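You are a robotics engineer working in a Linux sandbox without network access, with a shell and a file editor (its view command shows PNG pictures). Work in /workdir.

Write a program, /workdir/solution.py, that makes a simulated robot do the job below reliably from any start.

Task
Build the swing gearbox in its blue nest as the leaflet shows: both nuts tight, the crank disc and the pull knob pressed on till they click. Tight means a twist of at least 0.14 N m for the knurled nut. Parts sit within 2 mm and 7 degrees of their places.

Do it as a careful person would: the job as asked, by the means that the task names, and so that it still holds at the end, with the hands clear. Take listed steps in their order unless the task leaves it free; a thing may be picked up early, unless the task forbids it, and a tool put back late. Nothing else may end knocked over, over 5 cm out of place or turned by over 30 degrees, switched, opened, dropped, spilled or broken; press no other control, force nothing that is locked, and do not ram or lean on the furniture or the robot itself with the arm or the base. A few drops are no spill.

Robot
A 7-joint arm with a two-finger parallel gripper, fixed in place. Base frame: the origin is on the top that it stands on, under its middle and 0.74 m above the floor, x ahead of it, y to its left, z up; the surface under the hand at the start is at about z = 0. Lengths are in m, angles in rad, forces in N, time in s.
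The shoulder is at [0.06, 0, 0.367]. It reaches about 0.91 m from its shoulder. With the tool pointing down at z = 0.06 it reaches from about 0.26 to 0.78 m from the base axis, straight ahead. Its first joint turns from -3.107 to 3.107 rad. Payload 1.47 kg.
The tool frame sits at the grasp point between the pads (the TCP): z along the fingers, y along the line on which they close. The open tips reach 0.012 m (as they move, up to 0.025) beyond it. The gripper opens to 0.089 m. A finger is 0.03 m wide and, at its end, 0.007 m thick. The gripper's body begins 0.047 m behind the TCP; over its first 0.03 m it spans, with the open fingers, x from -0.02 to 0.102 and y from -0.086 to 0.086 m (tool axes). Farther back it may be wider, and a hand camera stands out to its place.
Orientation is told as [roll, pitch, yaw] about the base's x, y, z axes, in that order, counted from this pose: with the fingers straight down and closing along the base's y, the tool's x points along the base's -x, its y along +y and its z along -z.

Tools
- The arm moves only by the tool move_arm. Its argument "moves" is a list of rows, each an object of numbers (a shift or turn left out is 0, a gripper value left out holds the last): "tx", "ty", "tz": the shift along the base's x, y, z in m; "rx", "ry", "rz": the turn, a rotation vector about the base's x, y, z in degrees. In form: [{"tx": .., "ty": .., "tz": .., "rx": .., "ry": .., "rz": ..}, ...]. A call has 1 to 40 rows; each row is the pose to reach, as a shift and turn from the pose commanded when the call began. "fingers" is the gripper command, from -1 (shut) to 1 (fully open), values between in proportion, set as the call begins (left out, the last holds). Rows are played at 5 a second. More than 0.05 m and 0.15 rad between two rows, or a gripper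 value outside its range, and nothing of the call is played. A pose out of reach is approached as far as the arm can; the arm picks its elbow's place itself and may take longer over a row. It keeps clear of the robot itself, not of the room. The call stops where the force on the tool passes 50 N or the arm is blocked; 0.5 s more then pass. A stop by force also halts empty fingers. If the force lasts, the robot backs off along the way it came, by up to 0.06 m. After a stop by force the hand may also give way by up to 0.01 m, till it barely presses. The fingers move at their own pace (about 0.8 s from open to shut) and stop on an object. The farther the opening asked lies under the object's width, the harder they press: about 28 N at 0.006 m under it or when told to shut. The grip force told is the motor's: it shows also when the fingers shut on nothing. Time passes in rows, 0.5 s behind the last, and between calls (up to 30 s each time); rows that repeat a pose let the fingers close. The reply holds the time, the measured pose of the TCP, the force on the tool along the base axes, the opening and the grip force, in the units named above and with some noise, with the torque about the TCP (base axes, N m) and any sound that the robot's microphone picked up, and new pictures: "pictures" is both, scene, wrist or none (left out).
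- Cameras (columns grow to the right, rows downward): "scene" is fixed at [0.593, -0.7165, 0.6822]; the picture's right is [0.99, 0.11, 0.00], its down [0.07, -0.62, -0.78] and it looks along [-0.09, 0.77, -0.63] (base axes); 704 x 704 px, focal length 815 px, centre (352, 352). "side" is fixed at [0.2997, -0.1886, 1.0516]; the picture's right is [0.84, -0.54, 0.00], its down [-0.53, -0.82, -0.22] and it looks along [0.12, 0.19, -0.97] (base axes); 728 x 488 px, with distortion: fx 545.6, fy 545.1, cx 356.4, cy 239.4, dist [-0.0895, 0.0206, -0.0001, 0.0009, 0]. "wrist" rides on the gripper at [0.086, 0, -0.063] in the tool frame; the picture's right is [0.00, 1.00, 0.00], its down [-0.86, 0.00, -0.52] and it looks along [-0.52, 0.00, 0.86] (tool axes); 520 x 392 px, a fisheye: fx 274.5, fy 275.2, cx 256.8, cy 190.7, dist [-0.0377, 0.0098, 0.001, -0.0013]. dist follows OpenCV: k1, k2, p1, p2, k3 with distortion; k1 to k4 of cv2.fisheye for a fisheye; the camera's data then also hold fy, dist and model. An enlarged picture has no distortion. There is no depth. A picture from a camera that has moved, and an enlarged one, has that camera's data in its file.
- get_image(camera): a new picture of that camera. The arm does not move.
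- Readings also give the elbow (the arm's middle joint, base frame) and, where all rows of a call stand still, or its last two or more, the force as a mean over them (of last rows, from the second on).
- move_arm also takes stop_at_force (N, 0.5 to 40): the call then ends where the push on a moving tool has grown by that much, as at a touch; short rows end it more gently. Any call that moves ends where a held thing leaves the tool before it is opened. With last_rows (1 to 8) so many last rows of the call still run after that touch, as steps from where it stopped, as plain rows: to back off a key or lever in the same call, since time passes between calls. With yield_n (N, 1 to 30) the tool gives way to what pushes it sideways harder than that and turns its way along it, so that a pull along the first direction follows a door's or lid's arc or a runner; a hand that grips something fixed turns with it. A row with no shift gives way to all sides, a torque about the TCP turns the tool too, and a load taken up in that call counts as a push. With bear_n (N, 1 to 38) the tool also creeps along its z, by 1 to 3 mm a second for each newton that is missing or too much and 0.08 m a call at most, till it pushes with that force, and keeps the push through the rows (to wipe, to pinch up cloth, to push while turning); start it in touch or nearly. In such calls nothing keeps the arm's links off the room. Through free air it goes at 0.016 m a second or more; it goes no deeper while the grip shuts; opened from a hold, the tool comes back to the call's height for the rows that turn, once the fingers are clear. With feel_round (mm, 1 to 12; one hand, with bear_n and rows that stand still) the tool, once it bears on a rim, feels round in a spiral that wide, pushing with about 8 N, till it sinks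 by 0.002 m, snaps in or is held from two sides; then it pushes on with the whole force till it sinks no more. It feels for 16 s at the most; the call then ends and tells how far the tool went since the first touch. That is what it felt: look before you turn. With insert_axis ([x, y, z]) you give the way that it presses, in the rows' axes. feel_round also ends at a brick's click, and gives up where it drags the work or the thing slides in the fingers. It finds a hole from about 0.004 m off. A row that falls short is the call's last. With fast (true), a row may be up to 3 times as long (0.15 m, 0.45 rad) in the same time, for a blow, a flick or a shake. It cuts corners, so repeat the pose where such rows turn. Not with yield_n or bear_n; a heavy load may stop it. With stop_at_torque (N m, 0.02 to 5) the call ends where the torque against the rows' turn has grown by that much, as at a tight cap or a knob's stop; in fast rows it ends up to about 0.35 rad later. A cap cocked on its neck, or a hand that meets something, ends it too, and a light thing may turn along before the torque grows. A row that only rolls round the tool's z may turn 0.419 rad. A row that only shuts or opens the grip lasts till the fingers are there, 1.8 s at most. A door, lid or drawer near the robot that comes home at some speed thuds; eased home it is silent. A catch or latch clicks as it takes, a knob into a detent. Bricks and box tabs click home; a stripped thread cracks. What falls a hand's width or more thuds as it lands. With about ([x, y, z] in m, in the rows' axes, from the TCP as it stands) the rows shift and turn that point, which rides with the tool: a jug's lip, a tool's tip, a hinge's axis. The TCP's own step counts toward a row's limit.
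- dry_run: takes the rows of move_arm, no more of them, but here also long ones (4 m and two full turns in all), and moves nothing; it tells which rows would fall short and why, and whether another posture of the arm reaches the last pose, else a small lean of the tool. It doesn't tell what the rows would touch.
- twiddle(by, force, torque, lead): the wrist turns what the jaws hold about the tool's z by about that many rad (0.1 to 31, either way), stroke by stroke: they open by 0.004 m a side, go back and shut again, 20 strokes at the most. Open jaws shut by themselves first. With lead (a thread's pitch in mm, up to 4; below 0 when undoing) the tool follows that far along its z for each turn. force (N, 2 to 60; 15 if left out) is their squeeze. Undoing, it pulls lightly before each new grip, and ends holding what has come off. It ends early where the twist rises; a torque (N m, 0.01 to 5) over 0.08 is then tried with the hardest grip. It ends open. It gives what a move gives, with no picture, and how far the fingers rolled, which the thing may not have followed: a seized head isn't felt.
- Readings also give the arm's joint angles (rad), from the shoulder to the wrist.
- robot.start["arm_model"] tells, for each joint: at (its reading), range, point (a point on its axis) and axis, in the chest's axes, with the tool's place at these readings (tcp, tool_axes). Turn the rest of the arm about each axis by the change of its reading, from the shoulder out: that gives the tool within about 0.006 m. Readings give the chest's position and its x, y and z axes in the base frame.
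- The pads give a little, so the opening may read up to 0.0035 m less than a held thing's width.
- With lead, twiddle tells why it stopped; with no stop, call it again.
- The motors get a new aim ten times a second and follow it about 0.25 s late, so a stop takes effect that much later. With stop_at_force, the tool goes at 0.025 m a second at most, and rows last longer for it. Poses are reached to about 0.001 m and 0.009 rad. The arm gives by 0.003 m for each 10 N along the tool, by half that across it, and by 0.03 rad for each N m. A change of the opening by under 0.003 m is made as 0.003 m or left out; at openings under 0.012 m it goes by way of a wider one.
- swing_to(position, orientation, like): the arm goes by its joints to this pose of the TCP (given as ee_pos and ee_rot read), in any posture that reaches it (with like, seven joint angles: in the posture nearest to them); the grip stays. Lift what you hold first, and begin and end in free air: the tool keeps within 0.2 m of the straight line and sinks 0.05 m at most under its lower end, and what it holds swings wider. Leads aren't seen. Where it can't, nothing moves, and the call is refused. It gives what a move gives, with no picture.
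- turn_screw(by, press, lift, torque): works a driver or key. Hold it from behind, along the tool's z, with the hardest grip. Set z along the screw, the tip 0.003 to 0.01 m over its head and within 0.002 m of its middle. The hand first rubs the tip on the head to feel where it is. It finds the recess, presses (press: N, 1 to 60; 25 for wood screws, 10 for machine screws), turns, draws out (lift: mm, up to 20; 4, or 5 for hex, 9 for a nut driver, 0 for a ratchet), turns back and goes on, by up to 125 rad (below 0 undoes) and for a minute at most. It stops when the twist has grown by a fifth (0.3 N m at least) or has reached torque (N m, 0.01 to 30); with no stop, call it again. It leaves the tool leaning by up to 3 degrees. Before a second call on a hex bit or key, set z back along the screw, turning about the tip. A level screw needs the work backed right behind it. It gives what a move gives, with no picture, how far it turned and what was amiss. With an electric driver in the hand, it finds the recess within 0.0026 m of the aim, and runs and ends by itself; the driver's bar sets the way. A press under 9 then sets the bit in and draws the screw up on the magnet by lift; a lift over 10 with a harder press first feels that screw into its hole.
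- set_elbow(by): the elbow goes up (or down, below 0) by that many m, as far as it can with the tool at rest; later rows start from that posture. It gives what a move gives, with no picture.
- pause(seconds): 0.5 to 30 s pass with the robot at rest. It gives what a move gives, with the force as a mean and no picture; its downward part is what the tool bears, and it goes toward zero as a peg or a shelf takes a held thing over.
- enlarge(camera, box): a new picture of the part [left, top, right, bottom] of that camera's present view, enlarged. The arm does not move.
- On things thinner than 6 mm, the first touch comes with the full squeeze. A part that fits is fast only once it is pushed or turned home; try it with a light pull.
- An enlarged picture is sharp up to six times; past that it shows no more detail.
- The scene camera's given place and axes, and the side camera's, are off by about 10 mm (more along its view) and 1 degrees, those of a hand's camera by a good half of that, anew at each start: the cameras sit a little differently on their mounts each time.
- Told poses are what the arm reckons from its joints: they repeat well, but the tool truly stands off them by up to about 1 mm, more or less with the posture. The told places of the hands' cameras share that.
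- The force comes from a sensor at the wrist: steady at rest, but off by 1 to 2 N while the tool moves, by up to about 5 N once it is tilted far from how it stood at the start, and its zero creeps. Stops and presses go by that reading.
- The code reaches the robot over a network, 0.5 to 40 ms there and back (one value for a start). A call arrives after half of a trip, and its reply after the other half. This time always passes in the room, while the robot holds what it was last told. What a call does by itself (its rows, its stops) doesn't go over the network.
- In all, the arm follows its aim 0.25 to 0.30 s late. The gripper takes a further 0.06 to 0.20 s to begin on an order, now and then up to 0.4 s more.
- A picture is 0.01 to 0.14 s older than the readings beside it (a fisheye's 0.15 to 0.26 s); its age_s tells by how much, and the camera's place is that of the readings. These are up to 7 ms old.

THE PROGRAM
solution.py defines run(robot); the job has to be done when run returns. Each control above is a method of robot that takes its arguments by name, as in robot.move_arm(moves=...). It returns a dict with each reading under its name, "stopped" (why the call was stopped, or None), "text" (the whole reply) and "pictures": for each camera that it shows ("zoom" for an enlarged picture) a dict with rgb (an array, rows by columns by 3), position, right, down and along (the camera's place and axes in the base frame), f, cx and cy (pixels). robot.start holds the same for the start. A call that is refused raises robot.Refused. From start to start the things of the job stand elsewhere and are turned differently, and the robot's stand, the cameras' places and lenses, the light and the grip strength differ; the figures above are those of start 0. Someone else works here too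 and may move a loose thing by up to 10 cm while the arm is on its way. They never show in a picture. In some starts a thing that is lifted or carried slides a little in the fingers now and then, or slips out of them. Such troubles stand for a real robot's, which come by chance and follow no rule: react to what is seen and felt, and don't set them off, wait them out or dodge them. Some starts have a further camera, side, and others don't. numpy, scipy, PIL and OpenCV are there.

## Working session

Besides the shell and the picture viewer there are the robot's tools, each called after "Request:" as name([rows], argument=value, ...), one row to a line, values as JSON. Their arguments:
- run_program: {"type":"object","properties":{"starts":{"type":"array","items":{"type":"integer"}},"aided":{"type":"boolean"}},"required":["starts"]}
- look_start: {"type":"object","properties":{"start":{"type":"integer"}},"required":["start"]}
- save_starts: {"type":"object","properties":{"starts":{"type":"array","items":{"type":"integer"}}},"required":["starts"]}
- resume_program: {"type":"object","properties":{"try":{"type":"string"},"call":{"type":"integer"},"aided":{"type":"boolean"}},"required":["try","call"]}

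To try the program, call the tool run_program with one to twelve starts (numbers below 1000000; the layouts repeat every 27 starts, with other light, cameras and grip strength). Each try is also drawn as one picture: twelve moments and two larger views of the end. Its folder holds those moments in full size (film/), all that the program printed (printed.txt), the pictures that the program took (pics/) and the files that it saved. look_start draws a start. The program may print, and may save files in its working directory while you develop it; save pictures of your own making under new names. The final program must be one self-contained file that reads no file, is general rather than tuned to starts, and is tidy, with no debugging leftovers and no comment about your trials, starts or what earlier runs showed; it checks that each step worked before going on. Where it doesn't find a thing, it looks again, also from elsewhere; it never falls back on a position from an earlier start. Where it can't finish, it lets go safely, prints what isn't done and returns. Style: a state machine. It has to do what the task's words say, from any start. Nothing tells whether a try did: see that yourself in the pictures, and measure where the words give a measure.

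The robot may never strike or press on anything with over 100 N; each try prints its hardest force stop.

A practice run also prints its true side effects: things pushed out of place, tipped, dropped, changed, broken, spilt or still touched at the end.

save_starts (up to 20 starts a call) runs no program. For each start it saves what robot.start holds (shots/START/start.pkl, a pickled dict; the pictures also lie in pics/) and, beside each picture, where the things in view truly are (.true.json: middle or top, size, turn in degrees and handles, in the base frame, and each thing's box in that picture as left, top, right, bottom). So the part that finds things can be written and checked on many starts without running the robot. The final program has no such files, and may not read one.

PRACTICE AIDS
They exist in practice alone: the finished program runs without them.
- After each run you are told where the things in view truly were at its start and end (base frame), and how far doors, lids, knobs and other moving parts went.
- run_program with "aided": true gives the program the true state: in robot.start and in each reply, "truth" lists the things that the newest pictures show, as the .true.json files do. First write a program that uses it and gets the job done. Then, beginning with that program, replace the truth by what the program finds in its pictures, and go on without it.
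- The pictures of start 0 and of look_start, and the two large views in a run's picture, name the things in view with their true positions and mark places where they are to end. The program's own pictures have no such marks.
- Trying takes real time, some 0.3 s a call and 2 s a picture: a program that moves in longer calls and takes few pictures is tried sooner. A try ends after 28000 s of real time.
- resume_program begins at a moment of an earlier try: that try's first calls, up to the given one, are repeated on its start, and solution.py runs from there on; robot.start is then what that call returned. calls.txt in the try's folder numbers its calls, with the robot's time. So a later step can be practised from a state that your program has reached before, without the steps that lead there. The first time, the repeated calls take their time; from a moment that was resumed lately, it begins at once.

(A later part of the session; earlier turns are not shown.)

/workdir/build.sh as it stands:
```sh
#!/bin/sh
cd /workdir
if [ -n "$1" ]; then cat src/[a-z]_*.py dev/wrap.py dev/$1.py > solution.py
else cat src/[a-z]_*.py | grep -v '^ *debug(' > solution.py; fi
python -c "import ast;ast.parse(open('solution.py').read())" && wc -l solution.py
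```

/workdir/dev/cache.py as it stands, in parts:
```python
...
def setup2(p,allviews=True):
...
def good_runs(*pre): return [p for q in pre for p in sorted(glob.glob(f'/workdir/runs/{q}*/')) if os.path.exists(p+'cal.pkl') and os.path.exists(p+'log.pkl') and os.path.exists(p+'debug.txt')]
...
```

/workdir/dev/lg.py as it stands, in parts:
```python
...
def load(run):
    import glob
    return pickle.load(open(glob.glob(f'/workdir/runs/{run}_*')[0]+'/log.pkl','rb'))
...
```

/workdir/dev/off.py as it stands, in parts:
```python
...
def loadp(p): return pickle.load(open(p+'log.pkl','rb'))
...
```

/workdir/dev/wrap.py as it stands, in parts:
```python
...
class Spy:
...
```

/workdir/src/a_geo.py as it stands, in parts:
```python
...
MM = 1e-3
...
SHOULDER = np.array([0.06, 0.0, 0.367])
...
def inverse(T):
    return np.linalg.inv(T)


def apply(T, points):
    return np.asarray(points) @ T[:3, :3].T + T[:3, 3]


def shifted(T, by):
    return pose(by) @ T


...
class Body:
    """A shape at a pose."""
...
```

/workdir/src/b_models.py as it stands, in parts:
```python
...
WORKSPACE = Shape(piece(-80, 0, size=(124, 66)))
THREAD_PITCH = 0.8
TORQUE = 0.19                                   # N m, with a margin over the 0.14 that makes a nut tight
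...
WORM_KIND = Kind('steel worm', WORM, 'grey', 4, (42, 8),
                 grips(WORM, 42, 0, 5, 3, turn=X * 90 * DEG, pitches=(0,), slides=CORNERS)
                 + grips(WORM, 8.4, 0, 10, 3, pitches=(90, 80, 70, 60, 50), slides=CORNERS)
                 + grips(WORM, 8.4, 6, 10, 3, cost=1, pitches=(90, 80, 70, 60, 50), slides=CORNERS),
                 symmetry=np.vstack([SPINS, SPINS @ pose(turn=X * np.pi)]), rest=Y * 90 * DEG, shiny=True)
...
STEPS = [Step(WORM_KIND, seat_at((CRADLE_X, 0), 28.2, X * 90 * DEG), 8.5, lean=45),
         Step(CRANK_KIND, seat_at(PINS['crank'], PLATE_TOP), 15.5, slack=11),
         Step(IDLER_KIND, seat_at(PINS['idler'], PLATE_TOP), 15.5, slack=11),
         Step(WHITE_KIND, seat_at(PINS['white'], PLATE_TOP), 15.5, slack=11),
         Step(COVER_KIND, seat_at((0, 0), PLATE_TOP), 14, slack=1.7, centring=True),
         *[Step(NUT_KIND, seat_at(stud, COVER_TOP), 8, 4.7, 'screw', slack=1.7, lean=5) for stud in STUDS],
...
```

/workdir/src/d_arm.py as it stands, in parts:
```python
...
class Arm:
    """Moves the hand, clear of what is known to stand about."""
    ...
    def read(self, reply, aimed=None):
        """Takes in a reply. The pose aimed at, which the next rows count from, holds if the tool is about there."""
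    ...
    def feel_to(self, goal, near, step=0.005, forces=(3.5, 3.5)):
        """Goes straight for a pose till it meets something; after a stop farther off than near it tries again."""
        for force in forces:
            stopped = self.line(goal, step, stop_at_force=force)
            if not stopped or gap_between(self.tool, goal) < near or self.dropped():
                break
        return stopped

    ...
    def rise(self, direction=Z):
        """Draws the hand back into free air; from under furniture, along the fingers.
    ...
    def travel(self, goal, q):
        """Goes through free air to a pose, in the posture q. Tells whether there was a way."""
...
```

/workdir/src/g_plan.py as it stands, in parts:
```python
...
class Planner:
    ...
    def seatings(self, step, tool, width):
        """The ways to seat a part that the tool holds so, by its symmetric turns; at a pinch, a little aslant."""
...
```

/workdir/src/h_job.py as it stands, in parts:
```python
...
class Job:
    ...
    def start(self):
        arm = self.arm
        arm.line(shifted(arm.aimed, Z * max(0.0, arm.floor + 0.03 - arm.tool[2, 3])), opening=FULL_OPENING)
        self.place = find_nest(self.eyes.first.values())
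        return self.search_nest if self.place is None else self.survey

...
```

Request:
resume_program(try="040_start438", call=232, aided=true)

```text
start 438: the program ran to its end; ended at 455 s after 3 calls; force stops 0; side effects: gb worm gear is still touched; gb nut0 is still touched; picture: runs/043_start438/film.png
truly, at the start (base frame, m): crank gear middle [0.242, 0.227, 0.017], turned -63.0 degrees; idler gear middle [0.132, 0.344, 0.01], turned 117.0 degrees; worm gear middle [0.221, 0.41, 0.018], turned -154.0 degrees; steel worm middle [0.369, -0.094, 0.004], turned 94.0 degrees; gearbox cover middle [0.43, -0.154, 0.014], turned 158.0 degrees; knurled nut middle [0.498, -0.094, 0.006], turned 132.0 degrees; knurled nut middle [0.318, -0.248, 0.006], turned -164.0 degrees; crank disc middle [0.399, -0.353, 0.009], turned 64.0 degrees; pull knob middle [0.391, -0.014, 0.01], turned -12.0 degrees; gearbox plate middle [0.267, 0.026, 0.028], turned -46.0 degrees; gearbox leaflet middle [0.476, 0.211, 0.133], turned -46.0 degrees
truly, at the end (base frame, m): crank gear middle [0.284, 0.006, 0.033], turned -83.0 degrees; idler gear middle [0.267, 0.025, 0.025], turned 83.0 degrees; worm gear middle [0.248, 0.043, 0.036], turned 104.0 degrees; steel worm middle [0.235, 0.057, 0.03], turned -46.0 degrees; gearbox cover middle [0.267, 0.025, 0.031], turned -45.0 degrees; knurled nut middle [0.244, 0.016, 0.047], turned -175.0 degrees; knurled nut middle [0.318, -0.248, 0.006], turned -164.0 degrees; crank disc middle [0.399, -0.353, 0.009], turned 64.0 degrees; pull knob middle [0.391, -0.014, 0.01], turned -12.0 degrees; gearbox plate middle [0.267, 0.025, 0.029], turned -46.0 degrees; gearbox leaflet middle [0.476, 0.211, 0.133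], turned -46.0 degrees
clock: 449.5
ee_pos: [0.2487, 0.0238, 0.0708]
ee_rot: [-0.023, 0.002, 2.848]
wrist_force: [1.7, 1.9, 1.5]
mean force: [1.5, 1.67, 1.32]
ft_torque: [-0.05, 0.1, -0.05]
opening: 0.0356
gripper_force: 28.2
joint angles: [-0.461, 0.253, 0.867, 2.843, 2.155, -0.211, -1.485]
elbow: [0.1731, -0.011, 0.642]
chest position: [0.0001, -0.0001, 0.3668]
chest axes: [[1.0, 0.0, 0.0], [0.0, 1.0, 0.0], [0.0, 0.0, 1.0]]
fingers rolled: 0.698
strokes: 1
stopped: the grip shut on nothing
[('knurled nut', [0.244, 0.016, 0.047], -175.0, 4), ('knurled nut', [0.318, -0.248, 0.006], -164.0, 0), ('gearbox plate', [0.267, 0.025, 0.03], -46.0, 4)]
clock: 455.1
ee_pos: [0.2489, 0.0241, 0.0708]
ee_rot: [-0.025, 0.002, 2.848]
wrist_force: [2.4, 2.4, 2.5]
mean force: [2.26, 2.25, 2.26]
ft_torque: [0.03, 0.08, -0.04]
opening: 0.0356
gripper_force: 28.0
joint angles: [-0.464, 0.251, 0.869, 2.843, 2.155, -0.209, -1.489]
elbow: [0.173, -0.0121, 0.6421]
joints allow a turn about the tool's z of: [2.443, -0.349]
chest position: [0.0001, -0.0001, 0.3668]
chest axes: [[1.0, 0.0, 0.0], [0.0, 1.0, 0.0], [0.0, 0.0, 1.0]]
[('knurled nut', [0.244, 0.016, 0.047], -175.0, 3), ('knurled nut', [0.318, -0.248, 0.006], -164.0, 0), ('gearbox plate', [0.267, 0.025, 0.029], -46.0, 3)]
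```

```bash
cd /workdir && cat > dev/t_tw.py <<'E'
from dev.cache import *
rows=[]
for p in good_runs('025','026','027','028','029','030','031','032','042'):
    L=loadp(p); prev=None
    for i,(n,k,r) in enumerate(L):
        if n=='twiddle' and 'ee_pos' in r:
            d=(np.array(r['ee_pos'])-prev['ee_pos'])*1000
            rows.append((p[-13:-1],i,np.linalg.norm((np.array(prev['ee_pos'])-SHOULDER)[:2]),k['by'],r['fingers rolled'],r['strokes'],r['clock']-prev['clock'],np.linalg.norm(d[:2]),np.array(prev['joint angles']),np.array(r['joint angles']),(r['stopped'] or '')[:22],r['opening']))
        if 'ee_pos' in r: prev=r
pickle.dump(rows,open('dev/tw.pkl','wb'))
print(len(rows), np.percentile([r[7] for r in rows],[50,90,99,100]))
from collections import Counter; print(Counter(r[10] for r in rows))
for r in sorted(rows,key=lambda r:-r[7])[:14]: print(r[0],r[1],'R%.3f by%.1f rolled%.1f n%d t%.0f d%.1f'%r[2:8],r[8][1:],r[9][1:],r[10])
print()
for r in rows:
    if r[2]<0.22 and r[10]: print(r[0],r[1],'R%.3f by%.1f rolled%.1f n%d t%.0f d%.1f'%r[2:8],r[8][1:],r[9][1:])
E
./py -m dev.t_tw
```

```text
486 [0.85 1.59 2.56 4.14]
Counter({'': 408, 'the twist at the wrist': 78})
025_start306 215 R0.460 by9.2 rolled9.2 n4 t30 d4.1 [ 0.46 -0.02  2.28  0.01  0.4   0.2 ] [ 0.65 -0.76  2.23  0.84  0.58  2.53] 
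025_start306 225 R0.460 by9.2 rolled9.2 n4 t29 d3.7 [ 0.47 -0.02  2.27  0.02  0.4   0.19] [ 0.66 -0.75  2.23  0.87  0.58  2.51] 
025_start306 230 R0.460 by9.2 rolled3.4 n4 t24 d3.4 [ 0.47 -0.03  2.27  0.03  0.39  0.18] [ 0.48 -0.21  2.28  0.25  0.4   0.5 ] the twist at the wrist
025_start306 210 R0.459 by9.2 rolled9.2 n4 t29 d2.9 [ 0.46 -0.03  2.28  0.03  0.41  0.18] [ 0.65 -0.77  2.23  0.85  0.58  2.53] 
025_start306 220 R0.460 by9.2 rolled9.2 n4 t29 d2.9 [ 0.47 -0.02  2.27  0.02  0.4   0.18] [ 0.65 -0.75  2.22  0.86  0.58  2.51] 
031_start413 174 R0.179 by2.3 rolled2.3 n2 t8 d2.5 [ 0.24  0.24  2.73  2.76 -0.22 -0.37] [ 0.26 -0.07  2.7   3.08 -0.23  1.52] 
030_start393 218 R0.280 by9.2 rolled9.2 n4 t30 d2.5 [ 0.41 -0.29  2.4  -2.79 -0.35 -0.44] [ 0.64 -1.06  2.55 -1.92 -0.59  1.6 ] 
025_start299 161 R0.474 by9.2 rolled9.2 n4 t30 d2.4 [ 0.5   0.02  2.22 -0.03  0.42 -1.09] [ 0.56 -0.42  2.19  0.48  0.48  1.46] 
031_start419 165 R0.362 by9.2 rolled1.8 n3 t15 d2.3 [ 0.29 -0.01  2.63 -0.02  0.21  0.23] [ 0.29 -0.17  2.63  0.21  0.21  1.01] the twist at the wrist
032_start414 154 R0.389 by9.2 rolled9.2 n4 t30 d2.3 [ 0.33 -0.03  2.54  0.    0.27 -2.24] [ 0.4  -0.53  2.51  0.59  0.34  0.26] 
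032_start386 274 R0.250 by9.2 rolled9.2 n4 t30 d2.3 [ 0.37  0.33  2.51  2.73 -0.31 -2.04] [ 0.39  0.6   2.57  2.38 -0.33  1.28] 
031_start411 261 R0.253 by9.2 rolled9.2 n4 t30 d2.2 [ 0.37  0.35  2.5   2.76 -0.31 -1.  ] [ 0.36  0.35  2.51  2.72 -0.31  1.98] 
031_start418 249 R0.667 by9.2 rolled1.2 n3 t15 d2.2 [ 1.01  0.    1.26 -0.01  0.85 -0.04] [ 1.04 -0.26  1.24  0.28  0.88  1.27] the twist at the wrist
030_start393 168 R0.223 by9.2 rolled9.2 n4 t30 d2.1 [ 0.31 -0.27  2.59 -2.85 -0.27 -1.11] [ 0.41 -0.96  2.72 -2.05 -0.37  0.89] 

030_start362 224 R0.207 by2.3 rolled0.4 n2 t13 d0.3 [ 0.28  0.3   2.67  2.69 -0.23 -0.81] [ 0.29  0.15  2.64  2.9  -0.23 -0.41]
030_start388 261 R0.207 by2.3 rolled0.0 n2 t12 d0.5 [ 0.3  -0.27  2.63 -2.84 -0.24 -0.75] [ 0.3  -0.33  2.64 -2.74 -0.25 -0.64]
030_start389 276 R0.207 by2.3 rolled1.0 n2 t15 d0.5 [ 0.28 -0.3   2.66 -2.81 -0.22 -1.81] [ 0.29 -0.5   2.68 -2.58 -0.24 -1.48]
031_start411 236 R0.185 by2.3 rolled1.1 n3 t21 d0.4 [ 0.24  0.32  2.74  2.7  -0.19 -1.11] [ 0.23  0.66  2.83  2.27 -0.2  -1.25]
031_start413 214 R0.179 by2.3 rolled0.4 n2 t12 d0.5 [ 0.26  0.24  2.73  2.73 -0.22 -0.32] [ 0.27  0.09  2.71  2.9  -0.22  0.03]
032_start386 240 R0.181 by2.3 rolled0.7 n2 t13 d0.4 [ 0.24  0.34  2.75  2.71 -0.19 -2.61] [ 0.24  0.36  2.75  2.67 -0.19 -2.32]
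042_start438 244 R0.187 by2.3 rolled0.9 n2 t14 d0.4 [ 0.25 -0.27  2.72 -2.85 -0.19 -2.08] [ 0.25 -0.3   2.72 -2.81 -0.19 -2.  ]
042_start440 332 R0.180 by2.3 rolled0.3 n2 t12 d0.5 [ 0.24  0.37  2.75  2.65 -0.21 -0.24] [ 0.24  0.25  2.74  2.78 -0.21  0.04]
```

```bash
cd /workdir && cat > dev/t_tw2.py <<'E'
import pickle,numpy as np
np.set_printoptions(precision=2,suppress=True,linewidth=170)
rows=pickle.load(open('dev/tw.pkl','rb')); seen=set()
for r in rows:
    key=(r[0],round(r[2],2))
    if abs(r[8][4])>1.5 and key not in seen and not r[10]:
        seen.add(key); print(r[0],r[1],'R%.3f by%.1f rolled%.1f n%d t%.0f d%.1f'%r[2:8],r[8][[2,3,4,6]],r[9][[2,3,4,6]])
E
./py -m dev.t_tw2; cat > /tmp/r.py <<'E'
import pickle
L=pickle.load(open('/workdir/runs/042_start438/log.pkl','rb'))
print(L[0][2]['arm_model']['range'])
for i in (215,216): print({k:v for k,v in L[i][2].items() if 'allow' in k or 'joint' in k})
for run,i in (('031_start411',235),('031_start413',213),('032_start386',239)):
    L=pickle.load(open(f'/workdir/runs/{run}/log.pkl','rb')); print({k:v for k,v in L[i][2].items() if 'allow' in k or 'joint' in k})
E
python /tmp/r.py
```

```text
025_start301 241 R0.482 by9.2 rolled9.2 n4 t30 d0.4 [-0.38  1.47 -2.71  0.28] [-1.11  1.57 -1.93  2.73]
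030_start362 160 R0.207 by2.3 rolled2.3 n2 t8 d0.4 [ 0.29  2.66  2.75 -0.89] [-0.01  2.64  3.08  0.99]
030_start362 245 R0.275 by9.2 rolled9.2 n4 t29 d1.1 [ 0.38  2.42  2.71 -1.34] [0.41 2.44 2.65 1.67]
030_start385 187 R0.240 by9.2 rolled9.2 n4 t30 d0.5 [ 0.33  2.54  2.81 -0.74] [0.23 2.55 2.88 2.13]
030_start385 224 R0.309 by9.2 rolled9.2 n4 t30 d0.7 [ 0.37  2.3   2.74 -0.35] [0.13 2.28 3.   2.3 ]
030_start388 165 R0.207 by2.3 rolled2.3 n2 t8 d0.5 [-0.35  2.64 -2.78 -0.82] [-1.04  2.78 -2.04  0.62]
030_start388 282 R0.262 by9.2 rolled9.2 n4 t29 d0.6 [-0.37  2.46 -2.74 -1.2 ] [-1.    2.58 -2.06  1.01]
030_start389 180 R0.207 by2.3 rolled2.3 n2 t7 d0.4 [-0.32  2.66 -2.82 -1.81] [-1.    2.79 -2.09 -0.37]
030_start389 297 R0.275 by9.2 rolled9.2 n4 t30 d0.5 [-0.37  2.42 -2.74 -1.92] [-0.98  2.53 -2.06  0.29]
030_start389 307 R0.275 by9.2 rolled9.2 n4 t30 d1.3 [-0.35  2.42 -2.74 -1.93] [-0.96  2.54 -2.04  0.25]
030_start393 156 R0.223 by9.2 rolled9.2 n4 t30 d1.7 [-0.33  2.6  -2.81 -1.16] [-1.01  2.72 -2.07  0.93]
030_start393 213 R0.280 by9.2 rolled9.2 n4 t30 d1.6 [-0.32  2.4  -2.77 -0.46] [-1.06  2.55 -1.94  1.6 ]
030_start402 159 R0.255 by9.2 rolled9.2 n4 t29 d1.0 [ 0.35  2.5   2.75 -0.31] [0.18 2.5  2.94 2.38]
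030_start402 198 R0.321 by9.2 rolled9.2 n5 t38 d0.6 [0.37 2.26 2.73 0.63] [0.78 2.33 2.28 0.87]
031_start409 208 R0.484 by9.2 rolled9.2 n4 t29 d0.8 [ 0.46  1.5   2.63 -2.5 ] [0.75 1.54 2.31 0.64]
031_start410 167 R0.222 by9.2 rolled9.2 n4 t30 d0.4 [-0.36  2.63 -2.71 -0.47] [-1.15  2.8  -1.83  1.48]
031_start410 213 R0.289 by9.2 rolled9.2 n4 t30 d1.2 [-0.36  2.36 -2.73  0.23] [-1.15  2.52 -1.85  2.28]
031_start411 171 R0.185 by2.3 rolled2.3 n2 t15 d0.5 [ 0.26  2.73  2.84 -1.3 ] [ 0.44  2.75  2.66 -0.87]
031_start411 188 R0.185 by2.3 rolled2.3 n2 t15 d0.3 [ 0.35  2.74  2.73 -1.16] [ 0.43  2.75  2.62 -0.79]
031_start411 257 R0.253 by9.2 rolled9.2 n4 t30 d0.9 [ 0.37  2.5   2.73 -0.96] [0.35 2.51 2.72 1.98]
031_start412 179 R0.240 by9.2 rolled9.2 n4 t29 d1.5 [-0.33  2.55 -2.76 -2.62] [-0.95  2.69 -2.04 -0.51]
031_start412 224 R0.309 by9.2 rolled9.2 n4 t29 d0.1 [-0.35  2.29 -2.73 -1.92] [-0.96  2.39 -2.07  0.36]
031_start413 150 R0.179 by2.3 rolled2.3 n2 t8 d1.3 [ 0.16  2.72  2.83 -0.46] [-0.07  2.7   3.08  1.53]
031_start413 235 R0.247 by9.2 rolled9.2 n4 t29 d1.1 [ 0.37  2.52  2.71 -0.63] [0.23 2.5  2.88 2.07]
032_start386 160 R0.181 by2.3 rolled2.3 n2 t8 d1.3 [ 0.46  2.76  2.63 -2.51] [ 0.05  2.72  3.08 -0.8 ]
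032_start386 262 R0.250 by9.2 rolled9.2 n4 t30 d0.9 [ 0.33  2.51  2.75 -2.07] [0.62 2.56 2.42 1.23]
042_start438 179 R0.187 by2.3 rolled2.3 n3 t21 d0.9 [-0.33  2.73 -2.81 -2.13] [-0.4   2.73 -2.77 -1.96]
042_start438 265 R0.254 by9.2 rolled9.2 n4 t29 d0.8 [-0.31  2.5  -2.77 -0.85] [-1.05  2.67 -1.93  1.17]
042_start439 289 R0.240 by9.2 rolled9.2 n4 t29 d1.5 [ 0.33  2.55  2.76 -0.62] [0.19 2.52 2.89 2.16]
042_start439 326 R0.310 by9.2 rolled9.2 n5 t38 d0.9 [0.36 2.28 2.74 0.57] [0.73 2.33 2.33 0.77]
042_start440 268 R0.180 by2.3 rolled2.3 n2 t8 d0.4 [ 0.31  2.74  2.77 -0.39] [-0.01  2.72  3.08  1.5 ]
042_start440 360 R0.248 by9.2 rolled9.2 n4 t29 d0.6 [ 0.32  2.52  2.76 -1.04] [0.3  2.5  2.76 1.89]
[[-3.05433, 3.05433], [-2.02458, 2.05949], [-3.05433, 3.05433], [-0.05236, 3.15905], [-3.05433, 3.05433], [-1.65806, 3.10669], [-3.05433, 3.05433]]
{'joint angles': [0.298, 0.241, -0.284, 2.721, -2.862, -0.192, -2.061], "joints allow a turn about the tool's z of": [1.396, -1.222]}
{'joint angles': [0.323, 0.243, -0.33, 2.728, -2.798, -0.192, -1.929]}
{'joint angles': [-0.052, 0.241, 0.319, 2.742, 2.698, -0.19, -1.108], "joints allow a turn about the tool's z of": [1.396, -2.094]}
{'joint angles': [-0.867, 0.26, 0.241, 2.728, 2.726, -0.22, -0.321], "joints allow a turn about the tool's z of": [3.665, -2.618]}
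{'joint angles': [-0.997, 0.241, 0.337, 2.751, 2.707, -0.188, -2.606], "joints allow a turn about the tool's z of": [0.698, -1.222]}
```

```bash
cd /workdir && cat > dev/t_tw3.py <<'E'
import pickle,numpy as np
np.set_printoptions(precision=2,suppress=True,linewidth=170)
rows=pickle.load(open('dev/tw.pkl','rb')); cur=None; K="joints allow a turn about the tool's z of"; seen=set()
for r in rows:
    if r[2]<0.215 or r[5]==5:
        if r[0]!=cur: cur=r[0]; L=pickle.load(open(f'runs/{cur}/log.pkl','rb'))
        a=L[r[1]-1][2].get(K); key=(cur,str(a),r[5],round(r[6]/3))
        if key in seen: continue
        seen.add(key); print(r[0][-3:],r[1],'R%.3f by%.1f rolled%.1f n%d t%.0f d%.1f'%r[2:8],a,r[8][[2,4,6]],r[9][[2,4,6]],r[10][:9])
E
./py -m dev.t_tw3
```

```text
362 160 R0.207 by2.3 rolled2.3 n2 t8 d0.4 [4.363, -2.967] [ 0.29  2.75 -0.89] [-0.01  3.08  0.99] 
362 164 R0.207 by2.3 rolled2.3 n2 t8 d0.9 [4.189, -2.967] [ 0.35  2.68 -0.8 ] [-0.01  3.08  0.99] 
362 224 R0.207 by2.3 rolled0.4 n2 t13 d0.3 [4.189, -2.967] [ 0.3   2.69 -0.81] [ 0.15  2.9  -0.41] the twist
388 165 R0.207 by2.3 rolled2.3 n2 t8 d0.5 [5.061, -2.443] [-0.35 -2.78 -0.82] [-1.04 -2.04  0.62] 
388 171 R0.207 by2.3 rolled2.3 n2 t8 d1.3 [5.061, -2.443] [-0.33 -2.8  -0.8 ] [-1.04 -2.05  0.61] 
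388 261 R0.207 by2.3 rolled0.0 n2 t12 d0.5 [5.061, -2.443] [-0.27 -2.84 -0.75] [-0.33 -2.74 -0.64] the twist
389 180 R0.207 by2.3 rolled2.3 n2 t7 d0.4 [6.109, -1.571] [-0.32 -2.82 -1.81] [-1.   -2.09 -0.37] 
389 186 R0.207 by2.3 rolled2.3 n2 t8 d0.3 [6.109, -1.571] [-0.29 -2.86 -1.75] [-1.   -2.08 -0.39] 
389 276 R0.207 by2.3 rolled1.0 n2 t15 d0.5 [6.109, -1.571] [-0.3  -2.81 -1.81] [-0.5  -2.58 -1.48] the twist
402 198 R0.321 by9.2 rolled9.2 n5 t38 d0.6 [2.618, -4.538] [0.37 2.73 0.63] [0.78 2.28 0.87] 
411 171 R0.185 by2.3 rolled2.3 n2 t15 d0.5 [1.396, -2.269] [ 0.26  2.84 -1.3 ] [ 0.44  2.66 -0.87] 
411 175 R0.186 by2.3 rolled2.3 n2 t15 d0.4 [1.396, -2.094] [ 0.34  2.73 -1.16] [ 0.42  2.62 -0.79] 
411 183 R0.185 by2.3 rolled2.3 n2 t26 d0.9 [1.396, -2.094] [ 0.36  2.73 -1.16] [ 0.45  2.56 -0.71] 
411 236 R0.185 by2.3 rolled1.1 n3 t21 d0.4 [1.396, -2.094] [ 0.32  2.7  -1.11] [ 0.66  2.27 -1.25] the twist
413 150 R0.179 by2.3 rolled2.3 n2 t8 d1.3 [3.665, -2.793] [ 0.16  2.83 -0.46] [-0.07  3.08  1.53] 
413 154 R0.179 by2.3 rolled2.3 n2 t8 d1.5 [3.665, -2.618] [ 0.24  2.76 -0.37] [-0.07  3.08  1.52] 
413 210 R0.179 by2.3 rolled2.3 n2 t8 d1.3 [3.665, -2.618] [ 0.24  2.74 -0.34] [-0.08  3.08  1.52] 
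413 214 R0.179 by2.3 rolled0.4 n2 t12 d0.5 [3.665, -2.618] [ 0.24  2.73 -0.32] [0.09 2.9  0.03] the twist
386 160 R0.181 by2.3 rolled2.3 n2 t8 d1.3 [6.109, -1.047] [ 0.46  2.63 -2.51] [ 0.05  3.08 -0.8 ] 
386 175 R0.182 by2.3 rolled2.3 n2 t8 d1.6 [2.967, -1.047] [ 0.36  2.72 -2.62] [ 0.05  3.08 -0.8 ] 
386 180 R0.181 by2.3 rolled2.3 n2 t8 d0.6 [2.967, -1.222] [ 0.38  2.7  -2.59] [ 0.06  3.08 -0.81] 
386 235 R0.181 by2.3 rolled2.3 n2 t8 d0.4 [0.698, -1.222] [ 0.34  2.69 -2.59] [ 0.03  3.08 -0.8 ] 
386 240 R0.181 by2.3 rolled0.7 n2 t13 d0.4 [0.698, -1.222] [ 0.34  2.71 -2.61] [ 0.36  2.67 -2.32] the twist
438 179 R0.187 by2.3 rolled2.3 n3 t21 d0.9 [1.396, -1.222] [-0.33 -2.81 -2.13] [-0.4  -2.77 -1.96] 
438 244 R0.187 by2.3 rolled0.9 n2 t14 d0.4 [1.396, -1.222] [-0.27 -2.85 -2.08] [-0.3  -2.81 -2.  ] the twist
439 326 R0.310 by9.2 rolled9.2 n5 t38 d0.9 [2.793, -4.538] [0.36 2.74 0.57] [0.73 2.33 0.77] 
440 268 R0.180 by2.3 rolled2.3 n2 t8 d0.4 [3.84, -2.269] [ 0.31  2.77 -0.39] [-0.01  3.08  1.5 ] 
440 292 R0.180 by2.3 rolled2.3 n2 t8 d0.3 [3.84, -1.92] [ 0.4   2.65 -0.24] [-0.02  3.08  1.5 ] 
440 332 R0.180 by2.3 rolled0.3 n2 t12 d0.5 [3.84, -2.269] [ 0.37  2.65 -0.24] [0.25 2.78 0.04] the twist
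```

```bash
cd /workdir && cat > dev/r11.py <<'E'
def run(robot):
    spy = Spy(robot); arm = Arm(spy); K="joints allow a turn about the tool's z of"
    def show():
        r = spy.get_image(camera='wrist')
        print([(t['name'], t['centre'], t['yaw'], t['tilt']) for t in r['truth'] if 'plate' in t['name'] or 'nut' in t['name']])
    allow = robot.start.get(K); print(allow, arm.q, arm.tool[:3,3]); square, q = arm.tool, arm.q
    arm.floor = 0.055
    for i in range(4):
        t = spy.log[-1][2]['clock']
        r = arm.read(spy.twiddle(by=allow[0] - 0.3, force=15, torque=TORQUE, lead=THREAD_PITCH))
        print(r['clock'] - t, r['fingers rolled'], r['strokes'], arm.q, (arm.tool - square)[:3, 3] / MM, r['stopped'], r['opening'])
        if r['stopped']: break
        arm.rise(); arm.travel(shifted(square, Z * (arm.tool - square)[2, 3]), q); arm.feel_to(square, 1.5 * MM)
    show()
E
./build.sh r11
```

```text
2045 solution.py
```

Request:
resume_program(try="040_start438", call=227, aided=true)

```text
start 438: the program ran to its end; ended at 471 s after 17 calls; force stops 0; side effects: none; picture: runs/044_start438/film.png
truly, at the start (base frame, m): crank gear middle [0.242, 0.227, 0.017], turned -63.0 degrees; idler gear middle [0.132, 0.344, 0.01], turned 117.0 degrees; worm gear middle [0.221, 0.41, 0.018], turned -154.0 degrees; steel worm middle [0.369, -0.094, 0.004], turned 94.0 degrees; gearbox cover middle [0.43, -0.154, 0.014], turned 158.0 degrees; knurled nut middle [0.498, -0.094, 0.006], turned 132.0 degrees; knurled nut middle [0.318, -0.248, 0.006], turned -164.0 degrees; crank disc middle [0.399, -0.353, 0.009], turned 64.0 degrees; pull knob middle [0.391, -0.014, 0.01], turned -12.0 degrees; gearbox plate middle [0.267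, 0.026, 0.028], turned -46.0 degrees; gearbox leaflet middle [0.476, 0.211, 0.133], turned -46.0 degrees
truly, at the end (base frame, m): crank gear middle [0.285, 0.008, 0.031], turned -83.0 degrees; idler gear middle [0.267, 0.027, 0.024], turned 83.0 degrees; worm gear middle [0.249, 0.046, 0.032], turned 91.0 degrees; steel worm middle [0.237, 0.06, 0.028], turned -47.0 degrees; gearbox cover middle [0.267, 0.027, 0.028], turned -46.0 degrees; knurled nut middle [0.246, 0.019, 0.047], turned -161.0 degrees; knurled nut middle [0.318, -0.248, 0.006], turned -164.0 degrees; crank disc middle [0.399, -0.353, 0.009], turned 64.0 degrees; pull knob middle [0.391, -0.014, 0.01], turned -12.0 degrees; gearbox plate middle [0.267, 0.027, 0.028], turned -46.0 degrees; gearbox leaflet middle [0.476, 0.211, 0.133], turned -46.0 degrees
[1.047, -2.269] [ 0.     0.244  0.264  2.73   2.745 -0.195 -0.813] [0.246 0.019 0.07 ]
12.800000000000011 0.75 2 [-0.126  0.246  0.438  2.756  2.56  -0.201 -0.906] [-0.2 -0.5 -0.2] None 0.026
13.100000000000023 0.75 2 [-0.147  0.244  0.508  2.777  2.442 -0.206 -0.735] [-0.3  0.1 -0.2] None 0.026
13.100000000000023 0.75 2 [-0.115  0.243  0.48   2.779  2.445 -0.201 -0.74 ] [-0.6 -0.1 -0.7] None 0.026
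13.100000000000023 0.75 2 [-0.131  0.246  0.463  2.763  2.512 -0.204 -0.831] [ 0.2 -0.8 -0.1] None 0.0248
[('knurled nut', [0.246, 0.019, 0.047], -161.0, 0), ('knurled nut', [0.318, -0.248, 0.006], -164.0, 0), ('gearbox plate', [0.267, 0.027, 0.028], -46.0, 0)]
```

```bash
cd /workdir && awk '{printf "%s:%s:%s ",$1,$2,substr($4,1,4)}' runs/040_start440/calls.txt | cut -c150-1200; echo; sed -n 18,50p runs/042_start440/debug.txt | cut -c1-150; cat > dev/t_440.py <<'E'
from dev.cache import *
import dev.off as O
p=R('042_start440'); j,V=setup2(p); b=j.bench; k=WORM_KIND; j.arm.floor=0.04; j.arm.work=[Body(WORKSPACE,shifted(b.nest.pose,0.05*Z))]
P0=b.plate.copy()
for g in [g for g in k.grips if g.width>0.02]:
    out=[]
    for dx in (-2,-1,0,1):
        b.plate=shifted(P0,X*dx*MM)
        W=j.planner.seatings(STEPS[0],g.tool,g.width)
        out.append((len(W),sorted({int(round(np.degrees(np.arctan2(-w.goal[0,2],-w.goal[2,2])))) for w in W}), round(float(min([w.cost for w in W]+[99])),1)))
    print(apply(inverse(g.tool),g.middle)*1000,out)
E
./py -m dev.t_440
```

```text
aus 14:14.6:enla 15:17.9:swin 16:18.9:paus 17:19.0:enla 18:23.8:move 19:25.3:swin 20:26.3:paus 21:26.4:enla 22:27.3:move 23:29.6:move 24:30.8:move 25:33.1:move 26:34.2:paus 27:34.2:enla 28:35.1:swin 29:37.2:move 30:38.9:move 31:40.0:move 32:41.3:move 33:42.4:swin 34:43.4:paus 35:43.4:enla 36:47.7:swin 37:48.7:paus 38:48.7:enla 39:49.6:move 40:52.0:move 41:52.9:move 42:55.2:move 43:56.3:paus 44:56.3:enla 45:57.1:swin 46:59.3:move 47:60.9:move 48:62.0:move 49:63.4:move 50:64.4:swin 51:65.4:paus 52:65.4:enla 53:69.8:swin 54:70.8:paus 55:70.8:enla 56:71.7:move 57:74.1:move 58:75.0:move 59:77.4:move 60:78.4:paus 61:78.4:enla 62:79.3:move 63:80.0:swin 64:82.2:move 65:83.9:move 66:84.9:move 67:86.2:move 68:91.1:swin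 69:92.1:paus 70:92.1:enla 71:95.4:swin 72:96.4:paus 73:96.4:enla 74:99.7:swin 75:100.7:paus 76:100.7:enla 77:107.5:swin 78:108.5:paus 79:108.5:enla 80:111.7:move 81:114.0:move 82:115.2:move 83:117.5:move 84:118.5:paus 85:118.5:enla 86:119.3:swin 87:121.5:move 88:123.0:move 89:124.5:move 90:125.8:move 91:130.7:swin 92:131.7:paus 93

  #15 swing  t17.8 w23 c4 p[0.166, -0.2995, 0.1268] r[ 0.   -0.    2.79] F[0.0, 0.1, -0.3] o0.0887 g0.1    dq 0.26
  #17 enlarge
identify steel worm [[0.85, 0.83], [0.91, 0.85]] 2 0.85 0.83 [ 0.209 -0.315  0.002] 0
STATE approach
  #18 move_1 {'fingers': 0.146} t23.8 w32 c8 p[0.1664, -0.2991, 0.1267] r[ 0.   -0.    2.79] F[0.0, 0.1, -0.2] o0.0508 g0.1 {'mean force': [-0.03, 0.1
  #19 swing  t25.4 w33 c8 p[0.2097, -0.3144, 0.0679] r[ 0.   -0.   -2.66] F[-0.5, 0.3, -0.1] o0.0508 g0.0    dq 0.01
grip 0.042 0 0.19 9.19 [-1.127  0.273  0.     2.672  0.     0.195 -1.609]
  #21 enlarge
identify steel worm [[0.66, 0.75], [0.73, 0.54]] 2 0.66 0.75 [ 0.209 -0.315  0.003] 0
STATE grasp
  #22 move_1  t27.4 w35 c8 p[0.2093, -0.3153, 0.0674] r[ 0.   -0.   -2.66] F[0.0, 0.1, -0.1] o0.0508 g0.1   
  #23 move_9 {'stop_at_force': 3.5} t29.7 w37 c8 p[0.2089, -0.3153, 0.0252] r[ 0.   -0.   -2.66] F[0.0, -0.1, -0.1] o0.0508 g0.0   
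  #24 move_1 {'fingers': -0.236} t30.9 w38 c8 p[0.2089, -0.3152, 0.0252] r[ 0.   -0.   -2.66] F[-0.1, 0.1, 0.2] o0.042 g20.0 {'mean force': [-0.09, 0.
  #25 move_4 {'stop_at_force': 12} t33.2 w41 c8 p[0.2089, -0.3155, 0.0704] r[ 0.   -0.   -2.66] F[0.0, 0.0, -0.3] o0.042 g20.1   
STATE carry
STATE set_down
  #27 enlarge
held [(np.float64(0.85), array([ 0.7, -0. ,  1.1]), array([ 0. , -0. , -0.7])), (np.float64(0.83), array([ 0.1, -0. ,  1.8]), array([ 0. , -0.4, -0.7]
  #28 swing  t35.2 w44 c8 p[0.1876, -0.3413, 0.0716] r[-0.    0.   -2.79] F[0.7, -0.3, 0.1] o0.042 g3.3    dq 0.03
  #29 move_8 {'stop_at_force': 3.5} t37.3 w47 c8 p[0.1878, -0.341, 0.0327] r[ 0.    0.   -2.79] F[0.2, -0.2, -0.5] o0.042 g20.2   
  #30 move_5 {'stop_at_force': 3.5} t39.0 w49 c8 p[0.1878, -0.3408, 0.0253] r[ 0.    0.   -2.79] F[0.1, 0.4, 0.2] o0.042 g20.3  stopped in row 5: the 
  #31 move_1 {'fingers': 0.124} t39.9 w50 c8 p[0.1878, -0.3409, 0.0252] r[ 0.    0.   -2.79] F[0.2, 0.1, -0.2] o0.0499 g0.1 {'mean force': [0.22, 0.15
  #32 move_4  t41.3 w51 c8 p[0.1877, -0.3404, 0.0682] r[ 0.    0.   -2.79] F[0.2, -0.1, -0.2] o0.0499 g0.1   
STATE find
  #33 swing  t42.3 w51 c8 p[0.1437, -0.3553, 0.1259] r[ 0.    0.   -2.79] F[0.1, -0.2, -0.1] o0.0499 g0.0    dq 0.06
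  #35 enlarge
identify steel worm [[0.87, 0.84], [0.92, 0.84]] 2 0.87 0.84 [ 0.188 -0.34   0.002] 0
STATE approach
  #36 swing  t47.8 w59 c11 p[0.1889, -0.3406, 0.0677] r[-0.    0.   -2.78] F[0.0, 0.2, 0.2] o0.0499 g0.0    dq 0.02
grip 0.042 0 0.19 9.19 [-1.209  0.301  0.     2.619  0.     0.222 -1.567]
  #38 enlarge
identify steel worm [[0.74, 0.65], [0.75, 0.61]] 2 0.74 0.65 [ 0.187 -0.341  0.002] 0
STATE grasp
[12.8  -0.   20.77] [(0, [], 99.0), (0, [], 99.0), (2, [5], 16.2), (4, [2, 4, 5], 13.5)]
[12.8  -0.   22.12] [(0, [], 99.0), (0, [], 99.0), (2, [5], 15.9), (5, [2, 3, 4, 5], 13.3)]
[11.   -0.   20.77] [(0, [], 99.0), (0, [], 99.0), (2, [5], 15.9), (4, [2, 4, 5], 13.3)]
[11.   -0.   22.12] [(0, [], 99.0), (0, [], 99.0), (2, [5], 15.7), (5, [2, 3, 4, 5], 13.1)]
[ 6.   -0.   20.77] [(0, [], 99.0), (0, [], 99.0), (2, [5], 15.3), (2, [4], 13.4)]
[ 6.   -0.   22.12] [(0, [], 99.0), (0, [], 99.0), (2, [5], 15.0), (3, [3, 4], 13.2)]
[ 0.   -0.   20.77] [(0, [], 99.0), (0, [], 99.0), (5, [4, 5], 17.2), (3, [4], 15.2)]
[ 0.   -0.   22.12] [(0, [], 99.0), (0, [], 99.0), (5, [4, 5], 15.7), (3, [4], 13.8)]
[-6.   -0.   20.77] [(0, [], 99.0), (0, [], 99.0), (1, [5], 15.2), (1, [4], 13.2)]
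[-6.   -0.   22.12] [(0, [], 99.0), (0, [], 99.0), (1, [5], 14.9), (2, [3, 4], 13.0)]
[-11.    -0.    20.77] [(0, [], 99.0), (0, [], 99.0), (1, [5], 15.8), (3, [2, 4, 5], 13.2)]
[-11.    -0.    22.12] [(0, [], 99.0), (0, [], 99.0), (2, [3, 5], 15.5), (4, [2, 3, 4, 5], 12.9)]
[-12.8   -0.    20.77] [(0, [], 99.0), (0, [], 99.0), (1, [5], 16.0), (2, [2, 5], 13.3)]
[-12.8   -0.    22.12] [(0, [], 99.0), (0, [], 99.0), (2, [3, 5], 15.7), (4, [2, 3, 4, 5], 13.1)]
```

```bash
cd /workdir && grep -E "identify steel|STATE look|TROUBLE|^grip|enlarge" runs/042_start439/debug.txt | awk '/enlarge/{c=$1;next}{print c,$0}' | grep -v "STATE look" | awk '/0\.2[0-9]* +-0\.3[0-9]* /||/TROUBLE|grip/' | head -14 | cut -c1-170; cat > /tmp/m.py <<'E'
import glob,cv2,numpy as np
fs=sorted(glob.glob('/workdir/runs/040_start439/pics/*.png')); print(len(fs),[f[-13:] for f in fs[:14]])
ims=[]
for f in fs[7:15]+fs[-4:]:
    im=cv2.resize(cv2.imread(f),(320,320),interpolation=cv2.INTER_AREA); cv2.putText(im,f.split('/')[-1],(4,18),0,0.6,(0,0,255),2); ims.append(im)
cv2.imwrite('/workdir/view/s.png',np.vstack([np.hstack(ims[i:i+4]) for i in (0,4,8)]))
E
python /tmp/m.py
```

```text
#16 identify steel worm [[0.89, 0.81], [0.81, 0.8], [0.81, 0.81]] 4 0.81 0.8 [ 0.219 -0.316  0.007] 15
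#16 grip 0.008400000000000001 50 3.19 9.15 [ 0.101  0.5   -0.729  2.824  0.542 -0.189 -2.379]
#24 identify steel worm [[0.7, 0.31], [0.67, 0.27], [0.68, 0.24]] 4 0.67 0.27 [ 0.22  -0.316  0.007] 15
#24 TROUBLE the steel worm is no longer seen where it was
#41 identify steel worm [[0.48, 0.25], [0.38, -0.1], [0.49, -0.16]] 9 0.35 0.22 [ 0.223 -0.312  0.011] 5
#110 identify steel worm [[0.5, -0.07], [0.37, -0.1], [0.46, -0.13]] 9 0.37 -0.1 [ 0.222 -0.313  0.007] 19
#129 identify steel worm [[0.32, -0.15], [0.4, -0.11], [0.4, -0.12]] 9 0.34 0.37 [ 0.223 -0.313  0.014] 13
#136 identify steel worm [[0.74, 0.79], [0.69, 0.79], [0.7, 0.8]] 4 0.69 0.79 [ 0.223 -0.317  0.008] 17
#136 grip 0.008400000000000001 60 4.48 9.29 [-0.767  0.281 -0.282  2.627 -0.758  0.24  -1.627]
#140 identify steel worm [[0.6, 0.46], [0.58, 0.54], [0.62, 0.55]] 4 0.58 0.54 [ 0.223 -0.317  0.009] 18
#165 grip 0.0119 0 0.87 1.4 [-0.444  0.12  -0.012  2.94  -0.016  0.079  1.092]
#192 grip 0.012 0 1.12 1.78 [ 0.015  0.213 -0.007  2.771 -0.01   0.151  2.422]
#195 grip 0.012 0 1.12 1.78 [-0.012  0.213  0.013  2.772  0.018  0.148  2.388]
#218 grip 0.009000000000000001 8 2.54 5.24 [ 1.046  0.031 -0.096  3.002  0.328  0.244  0.239]
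248 ['000_scene.png', '/000_side.png', '000_wrist.png', '004_wrist.png', '/005_zoom.png', '010_wrist.png', '/011_zoom.png', '/015_zoom.png', '/019_zoom.png', '/029_zoom.png', '/038_zoom.png', '039_wrist.png', '/043_zoom.png', '/047_zoom.png']
```

View /workdir/view/s.png

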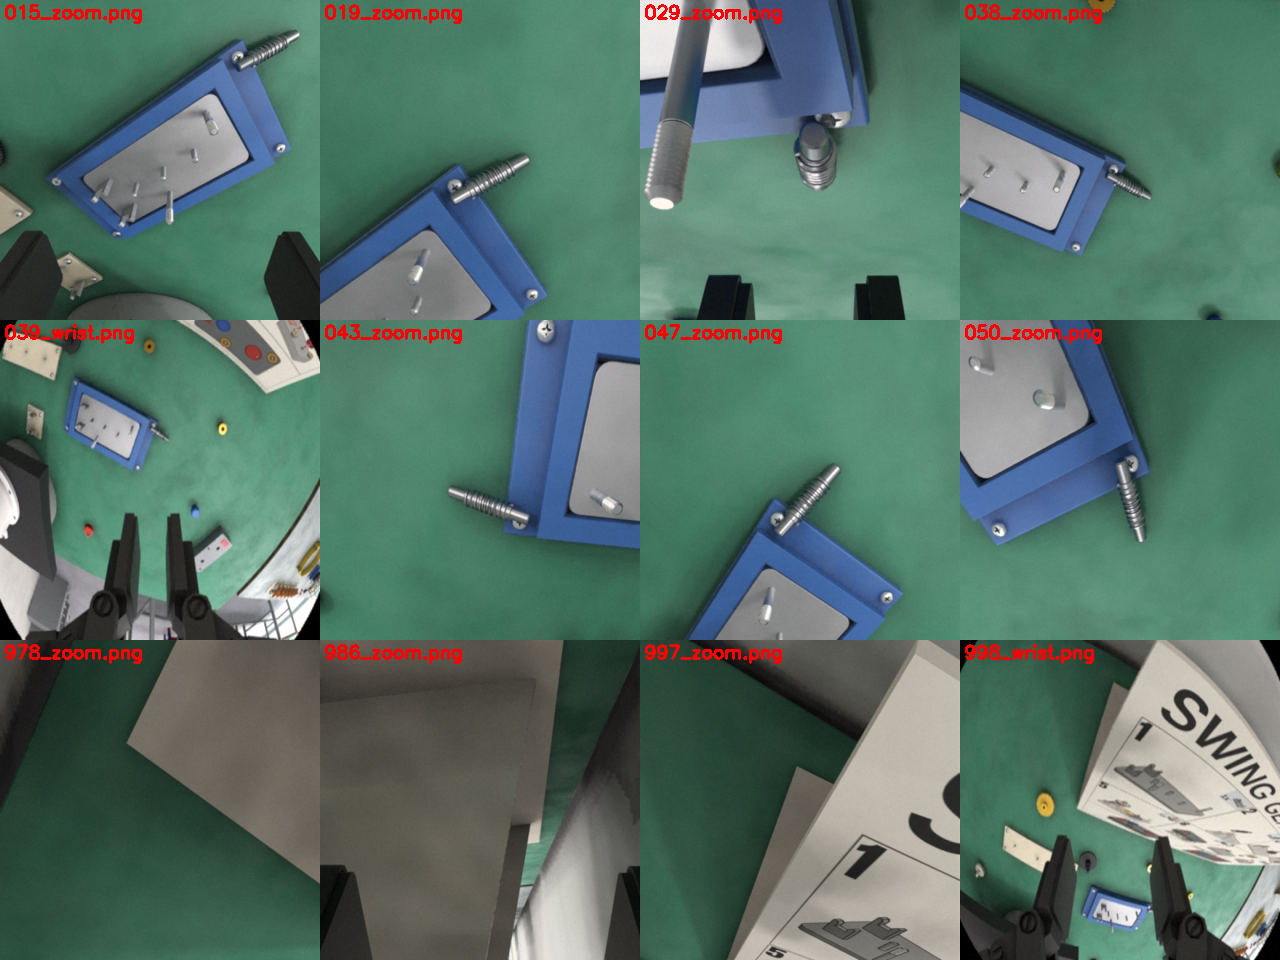

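```bash
cd /workdir && sed -n 1,125p src/c_vis.py
```

```text
# ---------------------------------------------------------------- pictures

@dataclass
class Patch:
    """A patch of colour: its place (x along its length), size, pixels, and how much mat lies round it."""
    pose: np.ndarray
    length: float
    width: float
    area: np.ndarray
    on_mat: float


class View:
    """One picture, its camera, and its colours as they compare with the bench's mat."""

    def __init__(self, picture, mat=None):
        self.rgb = picture['rgb']
        self.size = np.array(self.rgb.shape[1::-1])
        self.told = self.eye = frame(picture['right'], picture['down'], picture['along'], picture['position'])
        self.focal = np.array([picture['f'], picture.get('fy', picture['f'])])
        self.centre = np.array([picture['cx'], picture['cy']])
        self.fisheye, self.dist = picture.get('model') == 'fisheye', picture.get('dist', (0, 0))
        self.hand = []
        self.smooth = cv2.GaussianBlur(self.rgb.astype(np.float32), (0, 0), 0.9)
        red, green, blue = np.moveaxis(np.log(self.smooth + 6), -1, 0)
        tint = np.dstack([red - green, blue - green, green])
        greenish = (red - green < -0.3) & (blue < green) & (green > 3.4)
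        self.mat = np.median(tint[greenish], 0) if greenish.mean() > 0.02 or mat is None else mat
        self.tint = tint - self.mat

    def bend(self, r):
        """The distance from the picture's centre, over the focal length, for a ray of slope r."""
        r = np.arctan(r) if self.fisheye else r
        return r * (1 + self.dist[0] * r ** 2 + self.dist[1] * r ** 4)

    def pixels(self, points):
        """The pixels of points given in the camera's frame."""
        slope = points[..., :2] / np.maximum(points[..., 2:], 1e-4)
        r = np.linalg.norm(slope, axis=-1, keepdims=True) + 1e-12
        return self.centre + self.focal * slope * self.bend(r) / r

    def project(self, points):
        return self.pixels(apply(inverse(self.eye), points))

    def ground(self, pixels, height=0.0):
        """Where the rays of these pixels meet a level plane."""
        bent = (np.asarray(pixels, float) - self.centre) / self.focal
        radius = np.linalg.norm(bent, axis=-1, keepdims=True) + 1e-12
        slopes = np.tan(np.linspace(0, 1.4 if self.fisheye else 1.1, 400))
        slope = bent / radius * np.interp(radius, self.bend(slopes), slopes)
        rays = np.concatenate([slope, np.ones_like(radius)], -1) @ self.eye[:3, :3].T
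        return self.eye[:3, 3] + rays * (height - self.eye[2, 3]) / np.minimum(rays[..., 2:], -1e-3)

    def inside(self, pixels, border=2):
        return np.all((pixels > border) & (pixels < self.size - 1 - border), -1)

    def scale(self, point):
        """Pixels to the metre at a point."""
        return self.focal[0] / max(apply(inverse(self.eye), point)[2], 0.01)

    def hidden(self, points, bodies):
        hidden = np.zeros(len(points), bool)
        for body in bodies + self.hand:
            T = inverse(body.pose)
            slack = 0.8 * MM if any(body is hand for hand in self.hand) else -0.2 * MM
            hidden |= body.shape.hides(apply(T, points), apply(T, self.eye[:3, 3]), slack)
        return hidden

    def mask(self, colour):
        """The pixels of a named colour."""
        red, blue, light = np.moveaxis(self.tint, -1, 0)
        neutral = (red > 0.27) & (red < 0.85) & (blue > -0.12) & (blue < 0.42)
        if colour == 'mat':
            return (red < np.where(light < -0.7, 0.16, 0.27)) & (np.abs(blue - 0.3 * red) < 0.17)
        if colour == 'blue':
            return (blue > 0.45) & (red < 0.45)
        if colour == 'red':
            return (red > 0.95) & (blue > -0.3)
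        if colour == 'yellow':
            return blue < -0.35
        if colour == 'black':
            return (neutral & (light < -0.2)) | ((np.abs(red - 0.2) < 0.1) & (light < -0.7))
        if colour == 'cream':
            return (red > 0.2) & (red < 0.75) & (blue > -0.2) & (blue < 0.12)
        if colour == 'white':
            return neutral & (light > -0.2)
        return neutral

    def silhouette(self, mask):
        """The view with no other edges than those of a mask."""
        view = copy.copy(self)
        view.smooth = cv2.GaussianBlur(np.dstack([np.float32(mask) * 100] * 3), (0, 0), 1.5)
        return view

    def outline(self, body):
        """The pixels that a body covers."""
        mask = np.zeros(self.rgb.shape[:2], np.uint8)
        T, border = inverse(self.eye) @ body.pose, np.float32([(0, 0), (1, 0), (1, 1), (0, 1)] * self.size)
        for hull in body.shape.hulls:
            points = apply(T, hull)
            points = points[points[:, 2] > 0.01]
            if len(points) > 2:
                area, shown = cv2.intersectConvexConvex(cv2.convexHull(np.float32(self.pixels(points))), border)
                if area > 0:
                    cv2.fillConvexPoly(mask, np.int32(shown * 8), 1, shift=3)
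        return mask > 0

    def clear(self, bodies=()):
        """The pixels that neither the hand nor any of these bodies covers."""
        covered = np.zeros(self.rgb.shape[:2], np.uint8)
        for body in [*self.hand, *bodies]:
            covered |= self.outline(body)
        return cv2.dilate(covered, np.ones((7, 7))) == 0

    def sample(self, image, points):
        """An image's values at the pixels of some points; 0 outside the picture."""
        pixels = self.project(points)
        column, row = np.moveaxis(np.clip(np.rint(pixels), 0, self.size - 1).astype(int), -1, 0)
        return image[row, column] * self.inside(pixels, 0)

    def patches(self, mask, height, closing=1):
        """The connected patches of a mask, as they would lie on a level plane."""
        mask = cv2.morphologyEx(np.uint8(mask), cv2.MORPH_CLOSE, np.ones((2 * closing + 1,) * 2))
```

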